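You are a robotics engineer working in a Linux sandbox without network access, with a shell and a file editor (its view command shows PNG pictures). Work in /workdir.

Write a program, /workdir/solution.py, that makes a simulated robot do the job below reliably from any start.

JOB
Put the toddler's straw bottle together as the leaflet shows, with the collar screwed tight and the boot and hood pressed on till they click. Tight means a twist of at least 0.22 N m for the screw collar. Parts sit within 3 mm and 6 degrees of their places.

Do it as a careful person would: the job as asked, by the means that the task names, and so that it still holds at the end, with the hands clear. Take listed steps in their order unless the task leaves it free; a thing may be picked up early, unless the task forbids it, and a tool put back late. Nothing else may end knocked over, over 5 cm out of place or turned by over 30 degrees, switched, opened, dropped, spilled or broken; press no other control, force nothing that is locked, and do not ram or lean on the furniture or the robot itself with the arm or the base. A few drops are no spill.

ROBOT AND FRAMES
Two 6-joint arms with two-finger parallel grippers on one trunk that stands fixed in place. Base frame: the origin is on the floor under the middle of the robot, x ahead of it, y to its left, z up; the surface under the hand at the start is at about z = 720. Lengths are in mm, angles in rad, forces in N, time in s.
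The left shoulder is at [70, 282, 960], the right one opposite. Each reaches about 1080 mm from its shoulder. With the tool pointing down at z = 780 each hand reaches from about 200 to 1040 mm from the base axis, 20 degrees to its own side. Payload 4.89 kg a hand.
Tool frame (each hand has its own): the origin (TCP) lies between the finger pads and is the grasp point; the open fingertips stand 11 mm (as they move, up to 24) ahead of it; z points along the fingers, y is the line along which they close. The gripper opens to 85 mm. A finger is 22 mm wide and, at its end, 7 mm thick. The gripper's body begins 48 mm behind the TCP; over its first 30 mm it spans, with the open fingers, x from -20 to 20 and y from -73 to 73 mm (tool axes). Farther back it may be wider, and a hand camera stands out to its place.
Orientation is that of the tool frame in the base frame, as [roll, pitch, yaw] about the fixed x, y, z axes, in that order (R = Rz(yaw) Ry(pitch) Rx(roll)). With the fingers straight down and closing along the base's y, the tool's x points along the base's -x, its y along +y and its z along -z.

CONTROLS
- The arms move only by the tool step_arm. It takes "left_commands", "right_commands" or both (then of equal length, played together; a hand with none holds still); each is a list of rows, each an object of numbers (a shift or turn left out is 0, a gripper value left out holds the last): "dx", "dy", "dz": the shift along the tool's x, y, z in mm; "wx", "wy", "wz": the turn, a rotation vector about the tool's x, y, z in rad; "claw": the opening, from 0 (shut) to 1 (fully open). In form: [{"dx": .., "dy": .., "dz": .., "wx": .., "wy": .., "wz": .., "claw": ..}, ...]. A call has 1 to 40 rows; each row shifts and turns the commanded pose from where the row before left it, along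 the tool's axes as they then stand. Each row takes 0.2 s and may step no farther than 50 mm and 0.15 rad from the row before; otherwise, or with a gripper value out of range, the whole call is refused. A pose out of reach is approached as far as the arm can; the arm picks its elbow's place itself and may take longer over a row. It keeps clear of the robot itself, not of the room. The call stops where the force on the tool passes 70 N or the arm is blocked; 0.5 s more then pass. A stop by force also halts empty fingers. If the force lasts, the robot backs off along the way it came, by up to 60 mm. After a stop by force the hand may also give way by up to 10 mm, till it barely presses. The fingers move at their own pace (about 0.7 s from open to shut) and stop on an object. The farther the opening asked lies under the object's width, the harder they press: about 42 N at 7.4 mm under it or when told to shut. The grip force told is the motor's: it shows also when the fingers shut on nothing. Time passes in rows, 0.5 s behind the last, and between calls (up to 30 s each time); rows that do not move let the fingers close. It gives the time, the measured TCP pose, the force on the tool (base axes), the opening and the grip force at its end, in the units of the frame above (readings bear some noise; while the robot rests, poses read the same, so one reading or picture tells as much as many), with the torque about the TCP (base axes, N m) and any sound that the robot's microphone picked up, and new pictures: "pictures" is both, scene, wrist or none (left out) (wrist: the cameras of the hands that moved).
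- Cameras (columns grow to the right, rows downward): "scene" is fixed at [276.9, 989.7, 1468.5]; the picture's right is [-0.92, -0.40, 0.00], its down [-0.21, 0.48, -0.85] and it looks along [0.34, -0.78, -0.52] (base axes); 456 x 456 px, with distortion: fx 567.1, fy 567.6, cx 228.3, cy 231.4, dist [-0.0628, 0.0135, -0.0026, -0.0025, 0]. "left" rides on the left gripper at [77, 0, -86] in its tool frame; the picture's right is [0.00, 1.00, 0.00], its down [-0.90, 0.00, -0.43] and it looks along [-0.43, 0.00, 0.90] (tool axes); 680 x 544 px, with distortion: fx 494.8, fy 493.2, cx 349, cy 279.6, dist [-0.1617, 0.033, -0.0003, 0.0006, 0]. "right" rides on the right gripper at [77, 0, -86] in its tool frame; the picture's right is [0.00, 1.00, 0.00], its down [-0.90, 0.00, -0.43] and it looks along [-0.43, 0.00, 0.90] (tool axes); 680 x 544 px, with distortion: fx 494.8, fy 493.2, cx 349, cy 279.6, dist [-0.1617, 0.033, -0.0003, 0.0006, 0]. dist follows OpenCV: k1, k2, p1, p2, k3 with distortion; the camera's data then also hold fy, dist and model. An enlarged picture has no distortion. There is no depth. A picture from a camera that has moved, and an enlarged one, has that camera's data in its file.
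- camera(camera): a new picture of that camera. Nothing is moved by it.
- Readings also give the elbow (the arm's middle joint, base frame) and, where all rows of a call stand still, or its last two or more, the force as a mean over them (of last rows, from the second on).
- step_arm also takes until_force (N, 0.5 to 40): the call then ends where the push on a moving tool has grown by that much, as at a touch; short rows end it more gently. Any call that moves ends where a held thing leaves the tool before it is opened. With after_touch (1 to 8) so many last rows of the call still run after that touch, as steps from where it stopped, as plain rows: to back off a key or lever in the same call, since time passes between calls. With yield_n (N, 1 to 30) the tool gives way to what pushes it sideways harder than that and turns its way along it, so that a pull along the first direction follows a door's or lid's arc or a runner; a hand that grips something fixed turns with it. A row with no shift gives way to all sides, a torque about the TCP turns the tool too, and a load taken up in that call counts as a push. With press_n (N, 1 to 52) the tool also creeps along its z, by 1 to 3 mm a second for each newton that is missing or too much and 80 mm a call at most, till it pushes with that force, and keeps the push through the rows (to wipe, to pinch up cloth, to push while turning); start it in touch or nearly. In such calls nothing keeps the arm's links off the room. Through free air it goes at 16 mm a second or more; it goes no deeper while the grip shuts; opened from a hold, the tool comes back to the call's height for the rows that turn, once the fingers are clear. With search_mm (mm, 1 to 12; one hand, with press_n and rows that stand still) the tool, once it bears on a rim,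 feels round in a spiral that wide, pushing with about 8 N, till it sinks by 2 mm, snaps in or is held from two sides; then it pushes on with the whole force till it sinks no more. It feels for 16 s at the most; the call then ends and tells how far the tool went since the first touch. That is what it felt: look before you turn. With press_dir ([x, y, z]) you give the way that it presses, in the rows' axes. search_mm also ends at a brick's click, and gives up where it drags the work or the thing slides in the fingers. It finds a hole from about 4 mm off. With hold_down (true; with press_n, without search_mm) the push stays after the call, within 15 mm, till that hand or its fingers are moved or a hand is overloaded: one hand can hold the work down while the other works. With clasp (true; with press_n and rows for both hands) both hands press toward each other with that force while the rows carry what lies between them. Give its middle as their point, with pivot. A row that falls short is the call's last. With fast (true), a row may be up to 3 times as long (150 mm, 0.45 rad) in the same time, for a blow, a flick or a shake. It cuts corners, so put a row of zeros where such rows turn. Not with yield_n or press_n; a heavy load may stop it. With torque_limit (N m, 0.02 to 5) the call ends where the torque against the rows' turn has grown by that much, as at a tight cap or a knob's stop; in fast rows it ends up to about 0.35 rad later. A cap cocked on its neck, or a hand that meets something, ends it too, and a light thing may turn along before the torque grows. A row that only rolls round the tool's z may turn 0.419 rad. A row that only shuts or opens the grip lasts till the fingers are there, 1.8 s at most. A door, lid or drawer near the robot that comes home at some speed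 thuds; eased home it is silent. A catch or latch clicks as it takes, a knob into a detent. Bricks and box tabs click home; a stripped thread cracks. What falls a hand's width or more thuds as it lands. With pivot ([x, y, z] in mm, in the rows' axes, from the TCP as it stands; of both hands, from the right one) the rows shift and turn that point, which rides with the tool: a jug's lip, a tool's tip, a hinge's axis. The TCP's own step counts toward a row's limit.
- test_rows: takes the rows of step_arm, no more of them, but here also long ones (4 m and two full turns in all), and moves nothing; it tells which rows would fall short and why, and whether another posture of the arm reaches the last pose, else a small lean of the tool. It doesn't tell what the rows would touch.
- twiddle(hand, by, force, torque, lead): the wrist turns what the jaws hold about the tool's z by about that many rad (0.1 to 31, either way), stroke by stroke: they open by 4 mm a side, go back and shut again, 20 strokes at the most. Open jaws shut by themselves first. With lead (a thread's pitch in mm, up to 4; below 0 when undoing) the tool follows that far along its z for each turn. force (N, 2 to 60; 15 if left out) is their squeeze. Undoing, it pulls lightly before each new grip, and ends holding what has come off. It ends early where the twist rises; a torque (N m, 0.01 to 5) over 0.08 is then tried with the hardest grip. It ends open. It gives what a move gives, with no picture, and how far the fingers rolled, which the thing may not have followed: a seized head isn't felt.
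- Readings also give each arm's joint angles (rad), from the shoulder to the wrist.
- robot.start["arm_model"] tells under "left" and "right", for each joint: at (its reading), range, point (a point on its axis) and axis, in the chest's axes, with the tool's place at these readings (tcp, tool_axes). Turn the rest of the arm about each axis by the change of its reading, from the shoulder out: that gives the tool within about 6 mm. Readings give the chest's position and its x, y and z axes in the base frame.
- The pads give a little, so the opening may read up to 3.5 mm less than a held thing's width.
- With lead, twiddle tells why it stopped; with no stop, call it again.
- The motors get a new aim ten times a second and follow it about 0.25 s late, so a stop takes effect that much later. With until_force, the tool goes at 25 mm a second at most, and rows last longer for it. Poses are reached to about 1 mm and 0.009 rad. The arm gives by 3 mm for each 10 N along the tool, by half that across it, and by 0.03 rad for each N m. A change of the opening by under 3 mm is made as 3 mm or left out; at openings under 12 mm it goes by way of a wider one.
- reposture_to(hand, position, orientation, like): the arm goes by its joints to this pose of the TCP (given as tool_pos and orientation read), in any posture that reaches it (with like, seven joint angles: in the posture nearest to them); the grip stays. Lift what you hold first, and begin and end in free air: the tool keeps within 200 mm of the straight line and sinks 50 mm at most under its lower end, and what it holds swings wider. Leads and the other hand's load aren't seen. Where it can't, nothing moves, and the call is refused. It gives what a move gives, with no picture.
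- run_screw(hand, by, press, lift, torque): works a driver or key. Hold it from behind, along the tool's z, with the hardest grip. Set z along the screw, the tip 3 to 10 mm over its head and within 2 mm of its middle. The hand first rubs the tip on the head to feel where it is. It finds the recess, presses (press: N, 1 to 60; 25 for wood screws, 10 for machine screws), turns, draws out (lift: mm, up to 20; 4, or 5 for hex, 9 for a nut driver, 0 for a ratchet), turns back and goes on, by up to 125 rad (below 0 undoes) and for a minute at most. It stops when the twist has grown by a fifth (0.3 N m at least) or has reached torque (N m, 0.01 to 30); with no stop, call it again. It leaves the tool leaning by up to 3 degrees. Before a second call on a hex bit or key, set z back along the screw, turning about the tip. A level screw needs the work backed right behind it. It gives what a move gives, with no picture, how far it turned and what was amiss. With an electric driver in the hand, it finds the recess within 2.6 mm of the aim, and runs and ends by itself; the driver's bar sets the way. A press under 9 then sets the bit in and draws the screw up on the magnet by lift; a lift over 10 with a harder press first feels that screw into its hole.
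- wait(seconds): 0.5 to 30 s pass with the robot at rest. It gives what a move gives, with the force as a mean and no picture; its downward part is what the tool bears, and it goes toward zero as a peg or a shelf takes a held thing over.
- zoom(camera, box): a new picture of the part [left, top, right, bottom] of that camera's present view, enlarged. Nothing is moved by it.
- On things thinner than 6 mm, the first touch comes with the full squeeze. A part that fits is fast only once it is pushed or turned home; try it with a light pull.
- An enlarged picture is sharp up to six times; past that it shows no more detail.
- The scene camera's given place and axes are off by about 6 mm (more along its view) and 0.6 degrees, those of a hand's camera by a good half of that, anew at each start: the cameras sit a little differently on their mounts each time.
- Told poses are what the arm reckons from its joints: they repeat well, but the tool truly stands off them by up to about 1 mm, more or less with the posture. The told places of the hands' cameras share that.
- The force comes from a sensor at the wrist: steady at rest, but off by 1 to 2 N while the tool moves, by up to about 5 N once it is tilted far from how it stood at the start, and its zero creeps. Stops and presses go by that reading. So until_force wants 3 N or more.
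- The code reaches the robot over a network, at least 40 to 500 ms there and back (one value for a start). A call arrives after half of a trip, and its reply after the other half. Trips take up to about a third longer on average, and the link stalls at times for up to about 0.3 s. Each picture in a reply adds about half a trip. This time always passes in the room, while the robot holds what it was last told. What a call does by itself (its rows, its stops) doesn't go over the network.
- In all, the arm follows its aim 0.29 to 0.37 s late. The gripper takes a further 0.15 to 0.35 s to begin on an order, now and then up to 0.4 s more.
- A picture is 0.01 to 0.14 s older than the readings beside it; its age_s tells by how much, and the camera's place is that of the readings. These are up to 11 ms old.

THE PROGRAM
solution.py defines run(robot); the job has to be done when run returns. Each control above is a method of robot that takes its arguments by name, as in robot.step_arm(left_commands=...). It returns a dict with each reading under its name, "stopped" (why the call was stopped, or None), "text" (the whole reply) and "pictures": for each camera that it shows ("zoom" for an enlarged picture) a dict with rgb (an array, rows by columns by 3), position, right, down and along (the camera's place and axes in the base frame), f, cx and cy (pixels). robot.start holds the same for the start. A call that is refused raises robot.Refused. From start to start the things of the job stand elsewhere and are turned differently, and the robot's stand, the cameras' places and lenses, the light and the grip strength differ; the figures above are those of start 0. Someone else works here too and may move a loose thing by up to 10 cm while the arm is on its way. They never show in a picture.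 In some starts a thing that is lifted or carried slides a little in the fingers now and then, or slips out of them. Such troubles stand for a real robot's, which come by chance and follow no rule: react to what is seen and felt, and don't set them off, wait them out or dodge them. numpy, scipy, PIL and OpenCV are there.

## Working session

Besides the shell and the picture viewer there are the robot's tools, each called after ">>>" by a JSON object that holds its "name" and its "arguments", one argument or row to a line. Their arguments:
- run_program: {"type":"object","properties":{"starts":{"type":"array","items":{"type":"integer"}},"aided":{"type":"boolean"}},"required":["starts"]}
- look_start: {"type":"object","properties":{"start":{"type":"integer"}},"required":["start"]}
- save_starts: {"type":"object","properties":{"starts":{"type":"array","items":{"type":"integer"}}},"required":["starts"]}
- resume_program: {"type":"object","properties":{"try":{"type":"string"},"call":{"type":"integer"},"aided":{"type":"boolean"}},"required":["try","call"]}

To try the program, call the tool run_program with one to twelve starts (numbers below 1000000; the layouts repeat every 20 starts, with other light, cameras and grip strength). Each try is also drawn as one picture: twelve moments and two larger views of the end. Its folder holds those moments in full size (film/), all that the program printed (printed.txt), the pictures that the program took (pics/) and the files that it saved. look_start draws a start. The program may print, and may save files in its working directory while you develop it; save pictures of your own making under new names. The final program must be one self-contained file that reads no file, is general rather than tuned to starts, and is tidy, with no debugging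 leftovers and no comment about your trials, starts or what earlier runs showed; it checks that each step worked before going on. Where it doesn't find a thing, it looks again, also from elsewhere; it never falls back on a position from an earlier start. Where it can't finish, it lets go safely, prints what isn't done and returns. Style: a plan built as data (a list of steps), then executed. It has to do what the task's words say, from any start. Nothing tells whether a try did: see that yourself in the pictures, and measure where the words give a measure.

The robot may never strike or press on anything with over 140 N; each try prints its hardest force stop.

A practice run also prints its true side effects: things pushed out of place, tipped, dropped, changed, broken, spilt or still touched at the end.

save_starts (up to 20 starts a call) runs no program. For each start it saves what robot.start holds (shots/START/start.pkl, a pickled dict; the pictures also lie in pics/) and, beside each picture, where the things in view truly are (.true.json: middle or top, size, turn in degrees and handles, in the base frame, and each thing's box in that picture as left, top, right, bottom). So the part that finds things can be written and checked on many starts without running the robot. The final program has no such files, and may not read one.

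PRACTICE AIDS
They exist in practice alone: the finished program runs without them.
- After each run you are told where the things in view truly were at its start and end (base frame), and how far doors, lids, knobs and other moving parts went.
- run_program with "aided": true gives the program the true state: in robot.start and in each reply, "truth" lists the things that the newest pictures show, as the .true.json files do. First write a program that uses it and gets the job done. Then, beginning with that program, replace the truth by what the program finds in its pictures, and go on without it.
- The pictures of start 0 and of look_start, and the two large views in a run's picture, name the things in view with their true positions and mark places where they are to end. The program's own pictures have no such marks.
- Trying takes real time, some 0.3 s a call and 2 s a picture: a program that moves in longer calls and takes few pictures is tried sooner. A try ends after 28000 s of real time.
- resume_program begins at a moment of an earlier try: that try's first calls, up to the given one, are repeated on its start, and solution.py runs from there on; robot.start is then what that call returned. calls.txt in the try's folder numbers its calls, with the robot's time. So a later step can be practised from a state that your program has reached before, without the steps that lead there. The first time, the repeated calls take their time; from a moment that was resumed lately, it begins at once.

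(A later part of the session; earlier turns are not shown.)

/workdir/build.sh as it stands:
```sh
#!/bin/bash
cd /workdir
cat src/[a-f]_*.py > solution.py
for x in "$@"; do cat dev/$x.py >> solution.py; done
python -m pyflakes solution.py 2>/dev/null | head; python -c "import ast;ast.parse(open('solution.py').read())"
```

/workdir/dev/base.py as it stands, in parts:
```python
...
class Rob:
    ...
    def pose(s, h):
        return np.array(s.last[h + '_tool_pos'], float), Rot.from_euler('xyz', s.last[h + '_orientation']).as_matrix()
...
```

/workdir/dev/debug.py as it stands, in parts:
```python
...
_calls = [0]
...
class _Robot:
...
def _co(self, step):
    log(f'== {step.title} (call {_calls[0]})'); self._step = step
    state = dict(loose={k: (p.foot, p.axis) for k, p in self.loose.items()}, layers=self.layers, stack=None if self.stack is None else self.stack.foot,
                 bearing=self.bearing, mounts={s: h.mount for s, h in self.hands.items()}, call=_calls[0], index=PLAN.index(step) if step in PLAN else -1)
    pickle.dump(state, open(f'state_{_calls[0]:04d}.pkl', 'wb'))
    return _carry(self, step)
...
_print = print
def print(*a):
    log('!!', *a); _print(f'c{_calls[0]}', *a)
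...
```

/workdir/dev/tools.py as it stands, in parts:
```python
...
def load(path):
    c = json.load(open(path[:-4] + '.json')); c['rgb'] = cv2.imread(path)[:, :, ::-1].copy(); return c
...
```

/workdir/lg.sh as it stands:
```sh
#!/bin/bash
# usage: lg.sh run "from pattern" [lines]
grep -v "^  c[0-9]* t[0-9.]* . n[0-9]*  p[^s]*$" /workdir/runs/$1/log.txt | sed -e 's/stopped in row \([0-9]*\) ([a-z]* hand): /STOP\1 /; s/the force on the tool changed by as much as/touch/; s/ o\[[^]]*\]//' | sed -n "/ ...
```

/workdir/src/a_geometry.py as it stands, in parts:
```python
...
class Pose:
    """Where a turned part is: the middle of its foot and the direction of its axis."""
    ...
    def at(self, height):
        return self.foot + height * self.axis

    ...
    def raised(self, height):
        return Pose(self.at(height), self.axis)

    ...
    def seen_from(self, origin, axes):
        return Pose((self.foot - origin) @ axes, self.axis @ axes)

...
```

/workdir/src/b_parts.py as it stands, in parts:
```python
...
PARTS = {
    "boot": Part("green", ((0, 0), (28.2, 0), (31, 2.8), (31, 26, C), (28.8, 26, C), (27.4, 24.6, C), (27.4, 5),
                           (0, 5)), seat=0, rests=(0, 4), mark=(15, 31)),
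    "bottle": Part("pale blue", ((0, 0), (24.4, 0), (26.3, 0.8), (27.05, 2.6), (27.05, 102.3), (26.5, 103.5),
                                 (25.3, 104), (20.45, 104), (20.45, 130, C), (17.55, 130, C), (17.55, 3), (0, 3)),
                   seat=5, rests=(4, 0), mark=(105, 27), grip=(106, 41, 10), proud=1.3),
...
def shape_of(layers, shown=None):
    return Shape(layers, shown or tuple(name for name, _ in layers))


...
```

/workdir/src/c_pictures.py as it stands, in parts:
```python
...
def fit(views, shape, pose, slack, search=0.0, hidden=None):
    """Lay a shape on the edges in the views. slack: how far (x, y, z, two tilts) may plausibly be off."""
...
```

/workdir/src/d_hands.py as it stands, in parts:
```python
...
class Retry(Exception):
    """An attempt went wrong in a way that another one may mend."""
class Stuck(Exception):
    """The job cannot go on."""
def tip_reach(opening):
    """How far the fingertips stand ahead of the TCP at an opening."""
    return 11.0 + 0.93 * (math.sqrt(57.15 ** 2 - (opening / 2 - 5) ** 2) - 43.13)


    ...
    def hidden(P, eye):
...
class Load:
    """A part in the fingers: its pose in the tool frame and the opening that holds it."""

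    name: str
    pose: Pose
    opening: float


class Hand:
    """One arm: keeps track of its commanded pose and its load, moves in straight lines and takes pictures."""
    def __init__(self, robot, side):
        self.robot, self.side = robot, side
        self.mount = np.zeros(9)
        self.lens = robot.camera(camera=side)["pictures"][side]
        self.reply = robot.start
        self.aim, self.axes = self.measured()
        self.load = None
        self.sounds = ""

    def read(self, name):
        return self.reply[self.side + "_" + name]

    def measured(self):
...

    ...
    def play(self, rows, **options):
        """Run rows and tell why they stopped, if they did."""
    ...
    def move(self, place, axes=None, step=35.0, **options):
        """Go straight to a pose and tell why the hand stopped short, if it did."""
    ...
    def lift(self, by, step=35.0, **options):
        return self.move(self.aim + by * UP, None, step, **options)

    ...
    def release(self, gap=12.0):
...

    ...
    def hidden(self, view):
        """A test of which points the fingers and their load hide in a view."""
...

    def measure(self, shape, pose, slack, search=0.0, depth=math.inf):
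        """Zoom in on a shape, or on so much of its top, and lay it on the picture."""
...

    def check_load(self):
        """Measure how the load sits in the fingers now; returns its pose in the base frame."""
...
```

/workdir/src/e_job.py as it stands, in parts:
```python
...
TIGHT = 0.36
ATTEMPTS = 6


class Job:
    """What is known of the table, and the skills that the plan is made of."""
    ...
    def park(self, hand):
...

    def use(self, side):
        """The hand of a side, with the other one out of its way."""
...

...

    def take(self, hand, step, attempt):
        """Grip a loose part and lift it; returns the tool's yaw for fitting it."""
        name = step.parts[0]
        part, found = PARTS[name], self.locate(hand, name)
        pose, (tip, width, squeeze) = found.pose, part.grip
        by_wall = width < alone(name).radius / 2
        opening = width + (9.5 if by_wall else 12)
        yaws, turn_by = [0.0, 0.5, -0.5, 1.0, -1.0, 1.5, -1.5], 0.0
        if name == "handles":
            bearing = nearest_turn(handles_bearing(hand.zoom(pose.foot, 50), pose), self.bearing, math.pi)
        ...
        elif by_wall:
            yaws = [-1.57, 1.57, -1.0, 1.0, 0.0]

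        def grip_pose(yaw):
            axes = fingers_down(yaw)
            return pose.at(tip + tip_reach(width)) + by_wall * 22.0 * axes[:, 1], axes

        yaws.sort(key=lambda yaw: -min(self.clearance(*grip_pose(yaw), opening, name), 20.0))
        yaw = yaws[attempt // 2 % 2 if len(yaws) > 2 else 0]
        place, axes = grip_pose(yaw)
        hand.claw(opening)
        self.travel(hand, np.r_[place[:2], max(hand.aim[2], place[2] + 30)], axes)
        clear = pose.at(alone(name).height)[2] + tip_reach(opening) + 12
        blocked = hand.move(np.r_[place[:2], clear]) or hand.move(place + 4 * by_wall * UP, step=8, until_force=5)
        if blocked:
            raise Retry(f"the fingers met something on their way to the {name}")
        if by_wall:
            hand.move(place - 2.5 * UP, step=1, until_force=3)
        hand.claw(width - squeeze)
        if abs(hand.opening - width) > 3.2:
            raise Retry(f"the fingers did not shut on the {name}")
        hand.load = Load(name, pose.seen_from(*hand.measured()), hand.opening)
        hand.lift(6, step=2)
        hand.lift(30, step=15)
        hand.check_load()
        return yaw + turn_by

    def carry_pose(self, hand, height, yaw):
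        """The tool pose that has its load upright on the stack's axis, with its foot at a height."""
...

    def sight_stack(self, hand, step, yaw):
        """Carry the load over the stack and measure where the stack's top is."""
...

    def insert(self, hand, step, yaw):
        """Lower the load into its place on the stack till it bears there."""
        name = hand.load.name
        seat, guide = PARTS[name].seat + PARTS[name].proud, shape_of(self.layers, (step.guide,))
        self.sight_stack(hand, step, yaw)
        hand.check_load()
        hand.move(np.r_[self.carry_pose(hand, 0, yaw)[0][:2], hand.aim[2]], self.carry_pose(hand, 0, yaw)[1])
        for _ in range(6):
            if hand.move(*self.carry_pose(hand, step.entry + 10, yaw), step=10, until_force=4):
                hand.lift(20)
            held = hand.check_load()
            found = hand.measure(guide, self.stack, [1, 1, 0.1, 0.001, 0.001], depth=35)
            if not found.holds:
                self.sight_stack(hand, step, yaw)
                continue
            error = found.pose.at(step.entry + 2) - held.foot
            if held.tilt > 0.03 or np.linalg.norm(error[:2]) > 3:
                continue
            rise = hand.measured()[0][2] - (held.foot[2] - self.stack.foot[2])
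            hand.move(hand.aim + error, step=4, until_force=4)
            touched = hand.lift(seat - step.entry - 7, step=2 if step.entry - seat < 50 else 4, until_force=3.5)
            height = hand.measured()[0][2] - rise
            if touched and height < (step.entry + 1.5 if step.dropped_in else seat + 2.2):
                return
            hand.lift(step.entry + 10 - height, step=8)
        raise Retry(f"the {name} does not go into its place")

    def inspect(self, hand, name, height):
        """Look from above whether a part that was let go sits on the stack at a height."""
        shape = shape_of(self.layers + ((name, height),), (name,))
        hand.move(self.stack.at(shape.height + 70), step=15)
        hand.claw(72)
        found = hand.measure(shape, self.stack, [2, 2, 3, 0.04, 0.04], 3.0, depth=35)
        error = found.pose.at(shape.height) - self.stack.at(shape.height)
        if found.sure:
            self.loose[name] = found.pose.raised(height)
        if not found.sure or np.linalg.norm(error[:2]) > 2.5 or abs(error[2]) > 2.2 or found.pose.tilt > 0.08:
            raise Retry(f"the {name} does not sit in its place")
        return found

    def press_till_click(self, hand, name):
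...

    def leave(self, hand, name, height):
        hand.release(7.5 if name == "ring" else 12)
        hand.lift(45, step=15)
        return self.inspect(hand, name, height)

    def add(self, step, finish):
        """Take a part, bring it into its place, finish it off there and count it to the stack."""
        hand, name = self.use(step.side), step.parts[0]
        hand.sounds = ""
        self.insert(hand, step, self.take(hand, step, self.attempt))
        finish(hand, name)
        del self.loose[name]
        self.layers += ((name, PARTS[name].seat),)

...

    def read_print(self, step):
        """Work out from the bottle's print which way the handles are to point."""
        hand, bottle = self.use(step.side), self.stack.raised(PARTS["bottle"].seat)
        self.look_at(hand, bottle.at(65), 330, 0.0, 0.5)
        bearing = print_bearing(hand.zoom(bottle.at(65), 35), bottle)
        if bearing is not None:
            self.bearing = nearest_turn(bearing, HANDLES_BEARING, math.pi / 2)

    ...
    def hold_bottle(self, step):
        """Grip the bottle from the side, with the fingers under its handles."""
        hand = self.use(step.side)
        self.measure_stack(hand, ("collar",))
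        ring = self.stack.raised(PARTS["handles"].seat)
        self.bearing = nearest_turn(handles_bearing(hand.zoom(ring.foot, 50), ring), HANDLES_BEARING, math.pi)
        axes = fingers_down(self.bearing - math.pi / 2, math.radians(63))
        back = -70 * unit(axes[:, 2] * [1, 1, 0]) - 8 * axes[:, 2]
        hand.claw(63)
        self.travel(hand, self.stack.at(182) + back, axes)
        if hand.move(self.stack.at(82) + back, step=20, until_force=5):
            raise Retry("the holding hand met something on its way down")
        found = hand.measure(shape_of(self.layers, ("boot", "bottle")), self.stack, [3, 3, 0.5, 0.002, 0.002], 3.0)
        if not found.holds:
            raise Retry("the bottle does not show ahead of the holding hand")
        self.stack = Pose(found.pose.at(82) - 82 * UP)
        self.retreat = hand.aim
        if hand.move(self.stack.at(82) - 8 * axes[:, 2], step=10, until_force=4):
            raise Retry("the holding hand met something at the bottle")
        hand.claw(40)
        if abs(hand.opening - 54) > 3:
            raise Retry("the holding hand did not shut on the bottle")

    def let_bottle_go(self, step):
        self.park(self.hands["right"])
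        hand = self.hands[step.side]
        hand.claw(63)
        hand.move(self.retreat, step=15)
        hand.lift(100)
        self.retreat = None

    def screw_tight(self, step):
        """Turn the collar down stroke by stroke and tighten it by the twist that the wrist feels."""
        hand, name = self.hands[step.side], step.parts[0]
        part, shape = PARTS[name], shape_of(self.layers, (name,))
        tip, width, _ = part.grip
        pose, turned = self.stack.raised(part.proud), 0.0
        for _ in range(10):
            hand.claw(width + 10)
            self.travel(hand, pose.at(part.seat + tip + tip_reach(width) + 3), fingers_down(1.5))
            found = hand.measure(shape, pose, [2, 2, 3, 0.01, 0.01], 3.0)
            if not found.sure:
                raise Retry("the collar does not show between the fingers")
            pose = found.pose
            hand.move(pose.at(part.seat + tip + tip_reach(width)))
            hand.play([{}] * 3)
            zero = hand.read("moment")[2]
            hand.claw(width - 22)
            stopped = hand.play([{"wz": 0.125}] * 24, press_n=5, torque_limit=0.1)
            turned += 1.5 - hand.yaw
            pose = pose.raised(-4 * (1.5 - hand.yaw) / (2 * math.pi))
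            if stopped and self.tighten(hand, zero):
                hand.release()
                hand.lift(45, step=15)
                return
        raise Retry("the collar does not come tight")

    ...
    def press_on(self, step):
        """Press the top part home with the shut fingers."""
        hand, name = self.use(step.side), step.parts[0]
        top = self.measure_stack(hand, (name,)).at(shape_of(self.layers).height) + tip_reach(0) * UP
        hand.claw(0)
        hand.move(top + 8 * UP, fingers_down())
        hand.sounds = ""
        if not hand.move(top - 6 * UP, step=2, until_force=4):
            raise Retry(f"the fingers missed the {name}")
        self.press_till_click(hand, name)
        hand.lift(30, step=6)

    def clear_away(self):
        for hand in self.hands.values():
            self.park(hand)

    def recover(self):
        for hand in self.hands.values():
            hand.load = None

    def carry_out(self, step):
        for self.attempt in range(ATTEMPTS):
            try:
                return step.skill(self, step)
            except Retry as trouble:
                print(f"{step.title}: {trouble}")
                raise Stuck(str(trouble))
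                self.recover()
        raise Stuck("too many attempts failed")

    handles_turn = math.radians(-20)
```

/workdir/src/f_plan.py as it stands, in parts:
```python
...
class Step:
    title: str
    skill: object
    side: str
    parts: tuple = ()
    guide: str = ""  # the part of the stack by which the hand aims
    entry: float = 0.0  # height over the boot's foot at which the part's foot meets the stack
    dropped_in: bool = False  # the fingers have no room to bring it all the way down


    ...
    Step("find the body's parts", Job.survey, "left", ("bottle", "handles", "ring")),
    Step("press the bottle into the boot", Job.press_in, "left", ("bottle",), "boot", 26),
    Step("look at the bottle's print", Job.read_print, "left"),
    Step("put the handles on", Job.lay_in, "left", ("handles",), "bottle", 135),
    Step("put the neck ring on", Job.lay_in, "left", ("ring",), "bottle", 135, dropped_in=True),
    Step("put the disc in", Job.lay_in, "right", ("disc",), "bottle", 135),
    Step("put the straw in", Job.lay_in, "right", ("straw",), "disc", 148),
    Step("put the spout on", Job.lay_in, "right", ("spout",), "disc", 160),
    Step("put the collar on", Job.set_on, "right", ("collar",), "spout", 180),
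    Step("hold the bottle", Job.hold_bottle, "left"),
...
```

View /tmp/m.png

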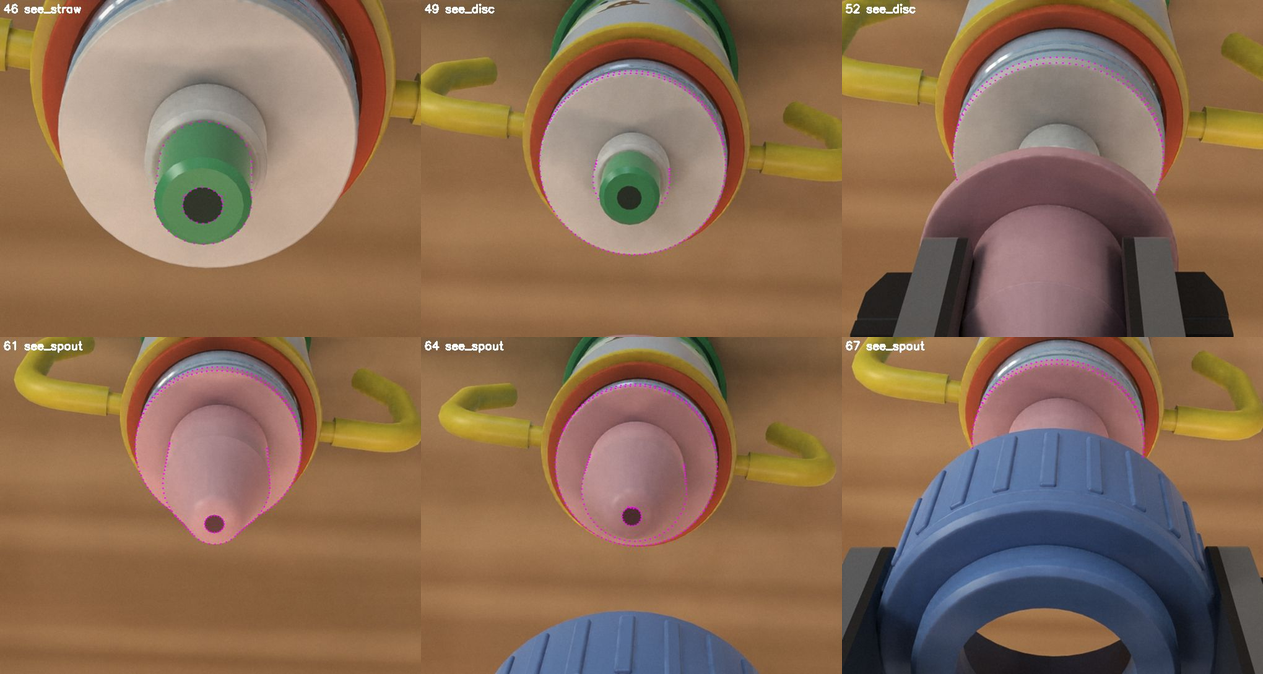

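```bash
cd /workdir; ./lg.sh 020_start3 "== put the collar" 60 | grep STOP;  ./lg.sh 020_start2 "== put the collar" 60 | grep STOP; ./lg.sh 020_start4 "== put the disc" 140 | grep -v "n[0-9] {'until_force': [45]}.*[0-9]  $"
cat > mkresume.py <<'E'
import sys, pickle, numpy as np
run, call = sys.argv[1], int(sys.argv[2])
s = pickle.load(open(f'/workdir/runs/{run}/state_{call:04d}.pkl', 'rb'))
L = lambda a: None if a is None else [round(float(x), 6) for x in a]
idx = int(sys.argv[3]) if len(sys.argv) > 3 else s['index']
out = f'''
_calls[0] = {call}
_init = Job.__init__
def _resumed(self, robot):
    _init(self, robot)
    self.loose = {{k: Pose(*v) for k, v in {({k: (L(f), L(a)) for k, (f, a) in s['loose'].items()})}.items()}}
    self.layers = {s['layers']}
    self.stack = Pose({L(s['stack'])}); self.bearing = {float(s['bearing'])}
    for k, v in {({k: L(v) for k, v in s['mounts'].items()})}.items(): self.hands[k].mount = np.array(v)
Job.__init__ = _resumed
FULL = PLAN
PLAN = PLAN[{idx}:]
'''
open('/workdir/dev/resume.py', 'w').write(out); print(s['layers'], idx)
E
sed -i 's/index=PLAN.index(step) if step in PLAN else -1/index=globals().get("FULL", PLAN).index(step)/' dev/debug.py
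```

```text
  c269 t409.9 r n16 {'until_force': 3.5} p[695.9, 2.0, 886.4] F[0.3, 0.7, -0.3] Mz0.02 w51.2 STOP15 touch 
  c275 t419.9 r n16 {'until_force': 3.5} p[695.7, 2.0, 883.2] F[0.6, 0.1, 0.7] Mz0.02 w51.2 STOP16 touch 
  c281 t429.9 r n16 {'until_force': 3.5} p[695.0, 2.6, 889.8] F[0.3, 0.6, 0.6] Mz0.03 w51.2 STOP14 touch 
  c287 t439.7 r n16 {'until_force': 3.5} p[695.0, 2.4, 889.5] F[0.5, 0.3, 1.0] Mz0.03 w51.2 STOP14 touch 
  c293 t449.9 r n16 {'until_force': 3.5} p[695.8, 2.0, 883.2] F[0.6, 0.1, 0.6] Mz0.03 w51.2 STOP16 touch 
  c299 t460.1 r n16 {'until_force': 3.5} p[695.8, 2.2, 886.0] F[0.2, 0.5, 0.0] Mz0.02 w51.2 STOP15 touch 
  c290 t386.9 r n16 {'until_force': 3.5} p[657.7, 24.1, 883.7] F[0.0, 0.7, 0.9] Mz-0.02 w52.1 STOP15 touch 
  c296 t396.1 r n16 {'until_force': 3.5} p[657.4, 24.3, 884.0] F[-0.2, -0.5, 0.4] Mz-0.02 w52.1 STOP15 touch 
  c302 t405.2 r n16 {'until_force': 3.5} p[656.9, 24.9, 887.2] F[-0.3, -0.5, 0.2] Mz-0.01 w52.1 STOP14 touch 
  c308 t413.6 r n16 {'until_force': 3.5} p[656.6, 25.5, 889.7] F[0.4, 0.2, 0.4] Mz-0.02 w52.1 STOP14 touch 
  c314 t422.4 r n16 {'until_force': 3.5} p[656.3, 24.9, 889.8] F[-0.6, -0.5, 0.0] Mz-0.03 w52.1 STOP14 touch 
  c320 t431.3 r n16 {'until_force': 3.5} p[657.1, 24.9, 883.9] F[-0.6, 0.3, 0.1] Mz-0.03 w52.1 STOP15 touch 
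== put the disc in (call 160)
  #33 see disc [614.73 -68.03 723.23] dtop [ 0.02 -0.32  1.14] ax [2.27 0.03] sup 1.00 fill 1.00
  #34 held disc [614.51 -67.95 759.11] ax [ 1.59 -4.26] in tool [ 0.85 -0.25 40.66] [ 1.31 -5.48] sup 0.98 fill 1.00
  #35 see bottle [612.14 138.43 718.73] dtop [ 0.26 -0.97 -2.23] ax [0.72 0.1 ] sup 0.95 fill 0.80
  #36 held disc [637.74 139.28 906.38] ax [2.43 3.21] in tool [ 0.9  -0.31 40.58] [ 0.65 -3.23] sup 0.92 fill 1.00
  #37 held disc [611.42 138.8  864.07] ax [2.43 2.29] in tool [ 0.91 -0.32 40.59] [ 0.68 -3.93] sup 0.90 fill 1.00
  #38 see bottle [612.06 138.37 718.77] dtop [-0.1  -0.09  0.04] ax [ 0.53 -0.18] sup 0.93 fill 0.74
  c184 t244.1 r n10 {'until_force': 3.5} p[613.8, 139.4, 882.8] F[-0.1, -0.1, 0.6] Mz0.02 w15.9 STOP9 touch  
  #39 see disc [612.61 139.09 718.86] dtop [0.59 0.62 0.13] ax [ 1.43 -0.22] sup 1.00 fill 1.00
== put the straw in (call 189)
  #40 see straw [ 774.01 -158.49  723.23] dtop [-0.64  0.18  0.15] ax [ 2.17 -0.2 ] sup 0.83 fill 0.66
  #41 held straw [ 773.78 -158.64  759.01] ax [ 4.01 -2.37] in tool [ -0.41   0.37 154.64] [-0.89 -5.38] sup 0.99 fill 0.75
  #42 see disc [612.82 139.06 718.43] dtop [ 0.67  0.64 -0.3 ] ax [0.6  0.15] sup 0.98 fill 1.00
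  #43 held straw [637.24 138.17 915.96] ax [-1.22 -1.65] in tool [ -1.4    0.33 154.97] [ 4.47 -5.37] sup 1.00 fill 0.58
  #44 held straw [613.22 138.74 875.96] ax [-0.56 -1.51] in tool [ -1.47   0.32 155.18] [ 3.77 -5.23] sup 0.99 fill 0.59
  #45 see disc [613.04 138.97 718.43] dtop [ 0.14 -0.11  0.01] ax [ 0.02 -0.01] sup 1.00 fill 1.00
  c210 t283.3 r n35 {'until_force': 3.5} p[611.1, 139.6, 891.9] F[-0.1, 0.2, 0.7] Mz0.03 w11.8 STOP35 touch 
  #46 see straw [611.71 139.29 718.62] dtop [-0.79  0.16  0.2 ] ax [ 2.6  -0.34] sup 1.00 fill 0.78
== put the spout on (call 215)
  #47 see spout [ 614.22 -157.83  723.02] dtop [-0.07  0.19  1.29] ax [2.49 0.39] sup 0.96 fill 1.00
  #48 held spout [ 614.66 -158.32  758.49] ax [14.27  4.75] in tool [-0.93 -0.45 29.24] [-10.88   1.15] sup 0.98 fill 1.00
  #49 see disc [612.12 139.4  718.99] dtop [-0.74  0.31  0.56] ax [ 0.3 -0.1] sup 0.98 fill 0.97
  #50 held spout [637.28 138.7  928.53] ax [ 8.24 -0.02] in tool [-0.87 -0.4  29.26] [-13.31  -0.02] sup 1.00 fill 0.99
  #51 held spout [612.4  138.24 889.4 ] ax [-2.63  0.99] in tool [-0.86 -0.41 29.19] [-11.38  -0.12] sup 0.99 fill 0.98
  #52 see disc [612.17 139.32 718.99] dtop [ 0.   -0.06  0.01] ax [ 0.02 -0.02] sup 0.99 fill 0.96
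  c237 t321.0 r n15 {'until_force': 3.5} p[611.2, 140.4, 885.4] F[-0.1, -0.3, 0.0] Mz0.02 w23.7 STOP15 touch 
  #53 see spout [611.72 140.02 719.  ] dtop [-0.16  0.75  0.01] ax [1.61 0.68] sup 0.99 fill 1.00
== put the collar on (call 242)
  #54 see collar [694.73 -68.11 723.03] dtop [-0.4  -0.15  0.85] ax [ 1.22 -0.95] sup 0.89 fill 1.00
  #55 held collar [694.55 -68.29 759.5 ] ax [1.05 2.47] in tool [-0.96 -0.54 27.89] [2.78 5.47] sup 0.90 fill 1.00
  #56 see spout [611.85 140.03 719.  ] dtop [-0.11  0.8   0.01] ax [1.15 0.82] sup 0.98 fill 1.00
  #57 held collar [638.04 139.56 949.68] ax [0.19 1.47] in tool [-0.94 -0.49 27.82] [3.58 4.36] sup 0.93 fill 1.00
  #58 held collar [612.01 140.37 908.42] ax [-0.85  1.54] in tool [-0.95 -0.48 27.81] [4.14 4.28] sup 0.92 fill 1.00
  #59 see spout [612.13 140.17 719.01] dtop [ 0.07 -0.02  0.01] ax [-0.   -0.01] sup 1.00 fill 0.95
  c264 t356.8 r n16 {'until_force': 3.5} p[610.9, 140.1, 879.8] F[-0.1, 0.3, -0.5] Mz0.0 w52.2 STOP16 touch 
  #60 held collar [611.99 139.6  909.36] ax [-5.59  2.8 ] in tool [-1.08 -0.5  27.84] [9.28 5.31] sup 0.90 fill 1.00
  #61 see spout [611.36 139.85 719.  ] dtop [-0.7  -0.33 -0.  ] ax [0. 0.] sup 0.79 fill 0.96
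  c270 t366.2 r n16 {'until_force': 3.5} p[610.1, 140.9, 874.3] F[0.0, -0.1, 1.0] Mz0.02 w52.2 STOP16 touch 
  #62 see collar [611.28 140.61 718.72] dtop [-0.37  0.3  -0.28] ax [ 2.54 -0.8 ] sup 0.94 fill 0.98
== hold the bottle (call 275)
  #63 see collar [617.86 139.93 721.5 ] dtop [4.2  0.17 2.5 ] ax [-10.58   2.79] sup 0.72 fill 1.00
  handles bearing 71.01937189217132
  #65 see boot+bottle [612.18 140.65 720.58] dtop [0.02 0.31 1.58] ax [-0.74 -1.2 ] sup 0.81 fill 0.83
== screw the collar tight (call 287)
  #66 see collar [611.83 139.42 727.28] dtop [ 0.18 -1.15 -1.3 ] ax [ 3.1  -0.13] sup 0.96 fill 0.88
  c295 t414.2 r n24 {'press_n': 5, 'torque_limit': 0.1} p[611.8, 140.4, 873.3] F[1.0, 1.4, 3.2] Mz0.03 w52.2  
  #67 see collar [611.7  139.56 725.46] dtop [-0.09  0.2   0.09] ax [3.35 0.25] sup 0.99 fill 0.87
  c304 t434.3 r n24 {'press_n': 5, 'torque_limit': 0.1} p[612.1, 139.9, 870.8] F[1.8, 3.2, 3.9] Mz0.05 w51.1  
  #68 see collar [611.5  139.33 723.57] dtop [ 0.26 -0.24  0.01] ax [6.31 0.25] sup 0.98 fill 0.88
  c313 t454.6 r n24 {'press_n': 5, 'torque_limit': 0.1} p[611.6, 140.2, 869.0] F[2.4, 2.5, 3.4] Mz0.01 w52.2  
  #69 see collar [611.53 139.49 721.65] dtop [-0.15  0.27 -0.01] ax [5.03 0.98] sup 0.97 fill 0.88
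  c322 t474.5 r n24 {'press_n': 5, 'torque_limit': 0.1} p[611.3, 140.2, 867.1] F[-0.3, 2.5, 6.5] Mz0.05 w51.4  
  #70 see collar [611.62 139.52 719.6 ] dtop [-0.12  0.15 -0.14] ax [3.55 1.79] sup 0.99 fill 0.87
  c331 t491.1 r n24 {'press_n': 5, 'torque_limit': 0.1} p[611.1, 139.8, 867.2] F[-0.4, -0.1, 3.4] Mz-0.14 w51.1 STOP6 the torque grew by the amount asked; the com 
== let the bottle go (call 343)
== put the hood on (call 348)
  #71 see hood [776.56 -73.74 722.88] dtop [-0.97 -0.28  0.66] ax [-2.4 -0. ] sup 1.00 fill 0.85
  #72 held hood [776.9  -74.09 759.41] ax [-0.54 -3.74] in tool [ 0.2  -0.33 33.6 ] [-0.99 -6.17] sup 0.99 fill 0.91
  #73 see collar [610.39 139.86 719.02] dtop [-1.52 -0.72 -1.55] ax [ 1.38 -0.16] sup 0.92 fill 0.96
  #74 held hood [638.98 141.34 951.19] ax [ 2.   -5.19] in tool [ 0.21 -0.31 33.62] [-3.45 -7.63] sup 0.96 fill 0.94
  #75 held hood [610.71 140.67 909.2 ] ax [ 2.24 -3.8 ] in tool [ 0.19 -0.32 33.7 ] [-3.66 -6.66] sup 0.98 fill 0.94
  #76 see collar [610.7  139.75 719.05] dtop [ 0.1  -0.07  0.03] ax [0.27 0.05] sup 0.96 fill 0.98
  c372 t556.4 r n21 {'until_force': 3.5} p[610.8, 140.1, 899.0] F[-0.1, -0.1, 0.6] Mz0.02 w46.6 STOP21 touch 
  #77 see hood [611.23 139.82 718.89] dtop [ 0.5  -0.09 -0.13] ax [-0.48 -0.42] sup 1.00 fill 0.92
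== press the hood till it clicks (call 377)
  #78 see hood [610.41 139.71 719.97] dtop [ 0.28 -0.18  0.95] ax [ 2.72 -0.31] sup 1.00 fill 0.92
  c383 t569.9 r n7 {'until_force': 4} p[610.7, 139.1, 932.0] F[0.3, -0.2, 0.4] Mz0.02 w0.0 STOP7 touch  
  c384 t572.3 r n8 {'press_n': 15} p[611.3, 139.7, 931.7] F[-0.9, -1.2, 14.7] Mz0.01 w0.0  
  c385 t574.7 r n8 {'press_n': 25} p[611.2, 139.9, 930.2] F[-2.7, -2.5, 23.8] Mz0.02 w0.0  snap
!! The bottle is put together.
cpu 14.076886945
```

```bash
cd /workdir; python mkresume.py 020_start2 268; cat > dev/x1.py <<'E'
def run(robot):
    robot = _Robot(robot); job = Job(robot); step = PLAN[0]; hand = job.use('right'); job.attempt = 0
    yaw = job.take(hand, step, 0); job.sight_stack(hand, step, yaw)
    guide = shape_of(job.layers, ('spout',)); neck = shape_of(job.layers, ('bottle', 'boot'))
    hand.move(np.r_[job.carry_pose(hand, 0, yaw)[0][:2], hand.aim[2]], job.carry_pose(hand, 0, yaw)[1])
    def circle(r, n=8, turns=2):
        pts = [(0, 0)] + [(r * math.cos(2 * math.pi * k / n), r * math.sin(2 * math.pi * k / n)) for k in range(n * turns + 1)] + [(0, 0)]
        return [dict(dx=b[0] - a[0], dy=b[1] - a[1]) for a, b in zip(pts, pts[1:])]
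    for method in ('press8', 'circle', 'twist', 'search'):
        for off in ((-1.2, 0), (0, 1.2), (1.2, 0)):
            hand.move(*job.carry_pose(hand, step.entry + 10, yaw), step=10)
            held = hand.check_load()
            f = hand.measure(guide, job.stack, [1, 1, .1, .001, .001], depth=35); job.stack = Pose(f.pose.foot)
            g = fit([hand._view], neck, job.stack, [1, 1, .1, .001, .001], 0, hand.hidden(hand._view))
            error = f.pose.at(step.entry + 2) - held.foot + np.r_[off, 0]
            rise = hand.measured()[0][2] - (held.foot[2] - job.stack.foot[2]); H = lambda: round(hand.measured()[0][2] - rise, 1)
            side = held.foot[:2] - hand.measured()[0][:2]
            hand.move(hand.aim + error, step=4); hand.lift(-60, step=4, until_force=3.5); h0 = H(); xy = hand.measured()[0][:2] + side
            if method == 'press8': hand.play([{'dz': 0}] * 12, press_n=8)
            if method == 'circle': hand.play(circle(1.2), press_n=4)
            if method == 'twist': hand.play([{'wz': -.1}] * 6 + [{'wz': .1}] * 6, press_n=5)
            if method == 'search': hand.play([{'dz': 0}] * 3, press_n=8, search_mm=2); _print(hand.reply['text'][:300])
            _print(method, off, 'vs spout', xy - f.pose.at(140)[:2], 'vs neck', xy - g.pose.at(130)[:2], round(g.support, 2), 'h', h0, '->', H(), hand.read('ft_force'), 'stack', job.stack.foot)
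            hand.lift(55, step=5)
E
./build.sh debug resume x1
```

```text
(('boot', 0.0), ('bottle', 5), ('handles', 109), ('ring', 115), ('disc', 123), ('straw', 18), ('spout', 138)) 11
```

>>> {"name": "resume_program", "arguments": {
  "try": "020_start2",
  "call": 268
}}

```text
start 2: the program ran to its end; ended at 591 s after 113 calls; force stops 0; side effects: sippy collar is still touched; picture: runs/021_start2/film.png
truly, at the start (base frame, mm): bottle boot middle [658.0, 25.0, 733.0], turned -5.0 degrees; handle ring middle [805.0, 219.0, 760.0], turned -83.0 degrees; neck ring middle [685.0, 169.0, 734.0], turned 7.0 degrees; straw disc middle [655.0, -166.0, 736.0], turned -1.0 degrees; valve straw middle [814.0, -258.0, 795.0], turned -1.0 degrees; drinking spout middle [654.0, -256.0, 745.0], turned -1.0 degrees; toddler bottle middle [673.0, 263.0, 789.0], turned -83.0 degrees; screw collar middle [735.0, -167.0, 740.0], turned -1.0 degrees; spout hood middle [817.0, -173.0, 745.0], turned -1.0 degrees; lid parts tray middle [734.0, -212.0, 742.0], turned -91.0 degrees; straw bottle tray middle [739.0, 221.0, 756.0], turned -83.0 degrees
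truly, at the end (base frame, mm): bottle boot middle [660.0, 26.0, 784.0], turned 58.0 degrees; handle ring middle [660.0, 26.0, 854.0], turned -34.0 degrees; neck ring middle [659.0, 25.0, 888.0], turned 73.0 degrees; drinking spout middle [659.0, 25.0, 930.0], turned 62.0 degrees; toddler bottle middle [660.0, 26.0, 841.0], turned -38.0 degrees; screw collar middle [659.0, 26.0, 913.0], turned -1.0 degrees; spout hood middle [817.0, -173.0, 745.0], turned -1.0 degrees; straw bottle tray middle [739.0, 221.0, 756.0], turned -83.0 degrees; lid parts tray middle [734.0, -212.0, 742.0], turned -91.0 degrees; straw bottle leaflet middle [998.0, -59.0, 853.0], turned -89.0 degrees
press8 (-1.2, 0) vs spout [-1.2   0.31] vs neck [-1.27  0.13] 0.78 h 139.5 -> 127.1 [-0.3, -0.1, 6.0] stack [656.34  24.48 722.19]
press8 (0, 1.2) vs spout [0.88 0.98] vs neck [1.14 0.71] 0.17 h 127.6 -> 127.5 [-0.1, -0.4, 7.0] stack [656.37  24.31 722.19]
press8 (1.2, 0) vs spout [0.34 0.14] vs neck [0.39 0.23] 0.22 h 126.7 -> 126.6 [-1.5, -1.3, 6.3] stack [656.66  24.31 722.19]
circle (-1.2, 0) vs spout [-1.97 -0.18] vs neck [-2.   -0.12] 0.3 h 126.5 -> 126.4 [-0.5, -0.7, 2.4] stack [657.07  24.19 722.19]
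circle (0, 1.2) vs spout [1.1  1.53] vs neck [1.35 1.49] 0.21 h 127.0 -> 126.8 [0.1, 0.1, 2.7] stack [657.16  23.9  722.19]
circle (1.2, 0) vs spout [1.04 0.21] vs neck [1.06 0.43] 0.21 h 126.9 -> 127.0 [-0.6, 0.1, 4.9] stack [657.42  23.52 722.19]
twist (-1.2, 0) vs spout [-1.   -0.05] vs neck [-0.85  0.2 ] 0.22 h 126.5 -> 126.2 [-0.1, -0.6, 2.9] stack [657.76  23.79 722.2 ]
twist (0, 1.2) vs spout [0.88 0.85] vs neck [0.99 0.55] 0.19 h 126.2 -> 126.1 [-0.8, -0.5, 3.1] stack [657.71  23.65 722.19]
twist (1.2, 0) vs spout [ 1.95 -0.19] vs neck [ 1.98 -0.27] 0.27 h 126.4 -> 126.3 [-1.0, -0.1, 3.3] stack [657.57  23.87 722.19]
time_s: 531.3
left_tool_pos: [429.0, 380.3, 1059.4]
left_orientation: [3.142, 0.002, -3.141]
left_ft_force: [0.1, 0.3, -0.7]
left_mean force: [0.09, 0.31, -0.6]
left_moment: [-0.05, 0.01, 0.03]
left_gripper_width: 72.5
left_gripper_force: 0.0
left_joint angles: [-0.262, -0.34, 0.0, 2.063, 1.724, 1.5
search (-1.2, 0) vs spout [-0.78  0.25] vs neck [-0.47 -0.08] 0.28 h 126.1 -> 126.2 [-1.0, -1.9, 6.2] stack [658.11  23.94 722.19]
time_s: 559.6
left_tool_pos: [429.0, 380.3, 1059.4]
left_orientation: [3.142, 0.002, -3.141]
left_ft_force: [-0.1, 0.2, -1.1]
left_mean force: [-0.03, 0.27, -0.69]
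left_moment: [-0.02, -0.02, 0.04]
left_gripper_width: 72.5
left_gripper_force: 0.0
left_joint angles: [-0.262, -0.34, 0.0, 2.063, 1.724,
search (0, 1.2) vs spout [0.68 1.46] vs neck [1.12 1.63] 0.23 h 126.3 -> 126.2 [0.8, -2.3, 7.5] stack [658.33  23.93 722.19]
time_s: 588.1
left_tool_pos: [429.1, 380.2, 1059.4]
left_orientation: [3.142, 0.002, -3.141]
left_ft_force: [-0.1, 0.0, -1.5]
left_mean force: [-0.19, -0.05, -1.22]
left_moment: [0.0, -0.03, 0.04]
left_gripper_width: 72.5
left_gripper_force: 0.1
left_joint angles: [-0.262, -0.34, 0.0, 2.063, 1.724, 
search (1.2, 0) vs spout [ 2.1  -0.32] vs neck [ 2.11 -0.1 ] 0.19 h 126.1 -> 126.2 [0.9, -1.5, 7.3] stack [658.6   24.   722.19]
```

```bash
cd /workdir; python - <<'E'
s=open('src/e_job.py').read()
a=s.index('    def insert(self'); b=s.index('    def inspect(self')
s=s[:a]+'''    def insert(self, hand, step, yaw):
        """Lower the load into its place on the stack till it bears there."""
        name = hand.load.name
        guide = shape_of(self.layers, (step.guide,))
        bearing = step.entry if step.dropped_in else PARTS[name].seat + PARTS[name].proud
        self.sight_stack(hand, step, yaw)
        place, axes = self.carry_pose(hand, 0, yaw)
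        hand.move(np.r_[place[:2], hand.aim[2]], axes)
        for _ in range(6):
            if hand.move(*self.carry_pose(hand, step.entry + 10, yaw), step=10, until_force=4):
                hand.lift(20)
            held = hand.check_load()
            found = hand.measure(guide, self.stack, [1, 1, 0.1, 0.001, 0.001], depth=35)
            if not found.holds:
                self.sight_stack(hand, step, yaw)
                continue
            error = found.pose.at(step.entry + 2) - held.foot
            if held.tilt > 0.03 or np.linalg.norm(error[:2]) > 3:
                continue
            zero = hand.measured()[0][2] - (held.foot[2] - self.stack.foot[2]) + bearing
            hand.move(hand.aim + error, step=4, until_force=4)
            touched = hand.lift(bearing - step.entry - 7, step=2 if step.entry - bearing < 50 else 4, until_force=3.5)
            for rows in ([{"dz": 0.0}] * 12, WIGGLE) if step.push else ():
                if touched and 2.2 < hand.measured()[0][2] - zero < step.entry - bearing + 1:
                    hand.play(rows, press_n=step.push)
            proud = hand.measured()[0][2] - zero
            if touched and -4 < proud < 2.2:
                return
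            hand.lift(step.entry + 10 - bearing - proud, step=8)
        raise Retry(f"the {name} does not go into its place")

'''+s[b:]
s=s.replace('''ATTEMPTS = 6
''','''ATTEMPTS = 6
WIGGLE = [{"dx": 0.9 * math.cos(k * math.pi / 4), "dy": 0.9 * math.sin(k * math.pi / 4)} for k in (*range(8), *range(4, 12))]
''')
a=s.index('    def add(self'); b=s.index('    def read_print(self')
s=s[:a]+'''    def add(self, step, click=False):
        """Take a part, bring it into its place, let it go there and count it to the stack."""
        hand, name = self.use(step.side), step.parts[0]
        if hand.load is None:
            self.take(hand, step)
        hand.sounds = ""
        self.insert(hand, step, hand.load.yaw)
        if click:
            self.press_till_click(hand, name)
        height = PARTS[name].seat + (0.0 if click else PARTS[name].proud)
        hand.release(7.5 if step.dropped_in else 12.0)
        hand.lift(45, step=15)
        self.inspect(hand, name, height)
        del self.loose[name]
        self.layers += ((name, height),)

    def add_with_click(self, step):
        self.add(step, click=True)

    def count_home(self, name):
        self.layers = self.layers[:-1] + ((name, PARTS[name].seat),)

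'''+s[b:]
a=s.index('    def leave(self'); b=s.index('    def add(self')
s=s[:a]+s[b:]
s=s.replace('def take(self, hand, step, attempt):\n        """Grip a loose part and lift it; returns the tool\'s yaw for fitting it."""','def take(self, hand, step):\n        """Grip a loose part and lift it."""')
s=s.replace('yaws[attempt // 2','yaws[self.attempt // 2')
s=s.replace('pose.seen_from(*hand.measured()), hand.opening)','pose.seen_from(*hand.measured()), hand.opening, yaw + turn_by)')
s=s.replace('''        hand.check_load()
        return yaw + turn_by
''','''        hand.check_load()
''')
s=s.replace('''        self.retreat = hand.aim
''','''        hand.way_out = hand.aim
''')
a=s.index('    def let_bottle_go'); b=s.index('    def screw_tight')
s=s[:a]+'''    def let_bottle_go(self, step):
        self.withdraw(self.use(step.side))

'''+s[b:]
s=s.replace('''        pose, turned = self.stack.raised(part.proud), 0.0
''','''        pose = self.stack
        height = self.layers[-1][1]
''').replace('part.seat + tip + tip_reach(width)','height + tip + tip_reach(width)').replace('''            turned += 1.5 - hand.yaw
''','').replace('''                hand.lift(45, step=15)
                return
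        raise Retry("the collar''','''                hand.lift(45, step=15)
                return self.count_home(name)
        raise Retry("the collar''')
a=s.index('        hand.lift(30, step=6)')
s=s[:a]+'''        hand.lift(30, step=6)
        self.count_home(name)

    def withdraw(self, hand):
        """Take a hand out of the work: back from the bottle's side, and up."""
        if hand.load is None and hand.read("gripper_force") > 3:
            hand.release(9.0)
        if hand.way_out is not None:
            hand.move(hand.way_out, step=15)
            hand.way_out = None
        hand.lift(min(60.0, 1060 - hand.aim[2]), step=15)

    def clear_away(self):
        for hand in self.hands.values():
            self.park(hand)

    def carry_out(self, step):
        for self.attempt in range(ATTEMPTS):
            try:
                if self.attempt:
                    self.withdraw(self.hands[step.side])
                return step.skill(self, step)
            except Retry as trouble:
                print(f"{step.title}: {trouble}")
        raise Stuck("too many attempts failed")

    handles_turn = math.radians(-20)


'''
open('src/e_job.py','w').write(s)
s=open('src/d_hands.py').read()
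s=s.replace('''"""A part in the fingers: its pose in the tool frame and the opening that holds it."""''','''"""A part in the fingers: its pose in the tool frame, the opening that holds it and the tool's yaw for fitting it."""''')
s=s.replace('''    opening: float

''','''    opening: float
    yaw: float

''',1).replace('''        self.load = None
        self.sounds''','''        self.load = None
        self.way_out = None
        self.sounds''')
open('src/d_hands.py','w').write(s)
s=open('src/f_plan.py').read()
s=s.replace('Job.press_in','Job.add_with_click').replace('Job.lay_in','Job.add').replace('Job.set_on','Job.add')
s=s.replace('''    dropped_in: bool''','''    push: float = 8.0  # force that helps it over an edge that it catches on
    dropped_in: bool''').replace('135, dropped_in=True','135, 0, dropped_in=True').replace('"disc", 148)','"disc", 148, 0)')
open('src/f_plan.py','w').write(s)
E
./build.sh debug
```

```text
(no output)
```

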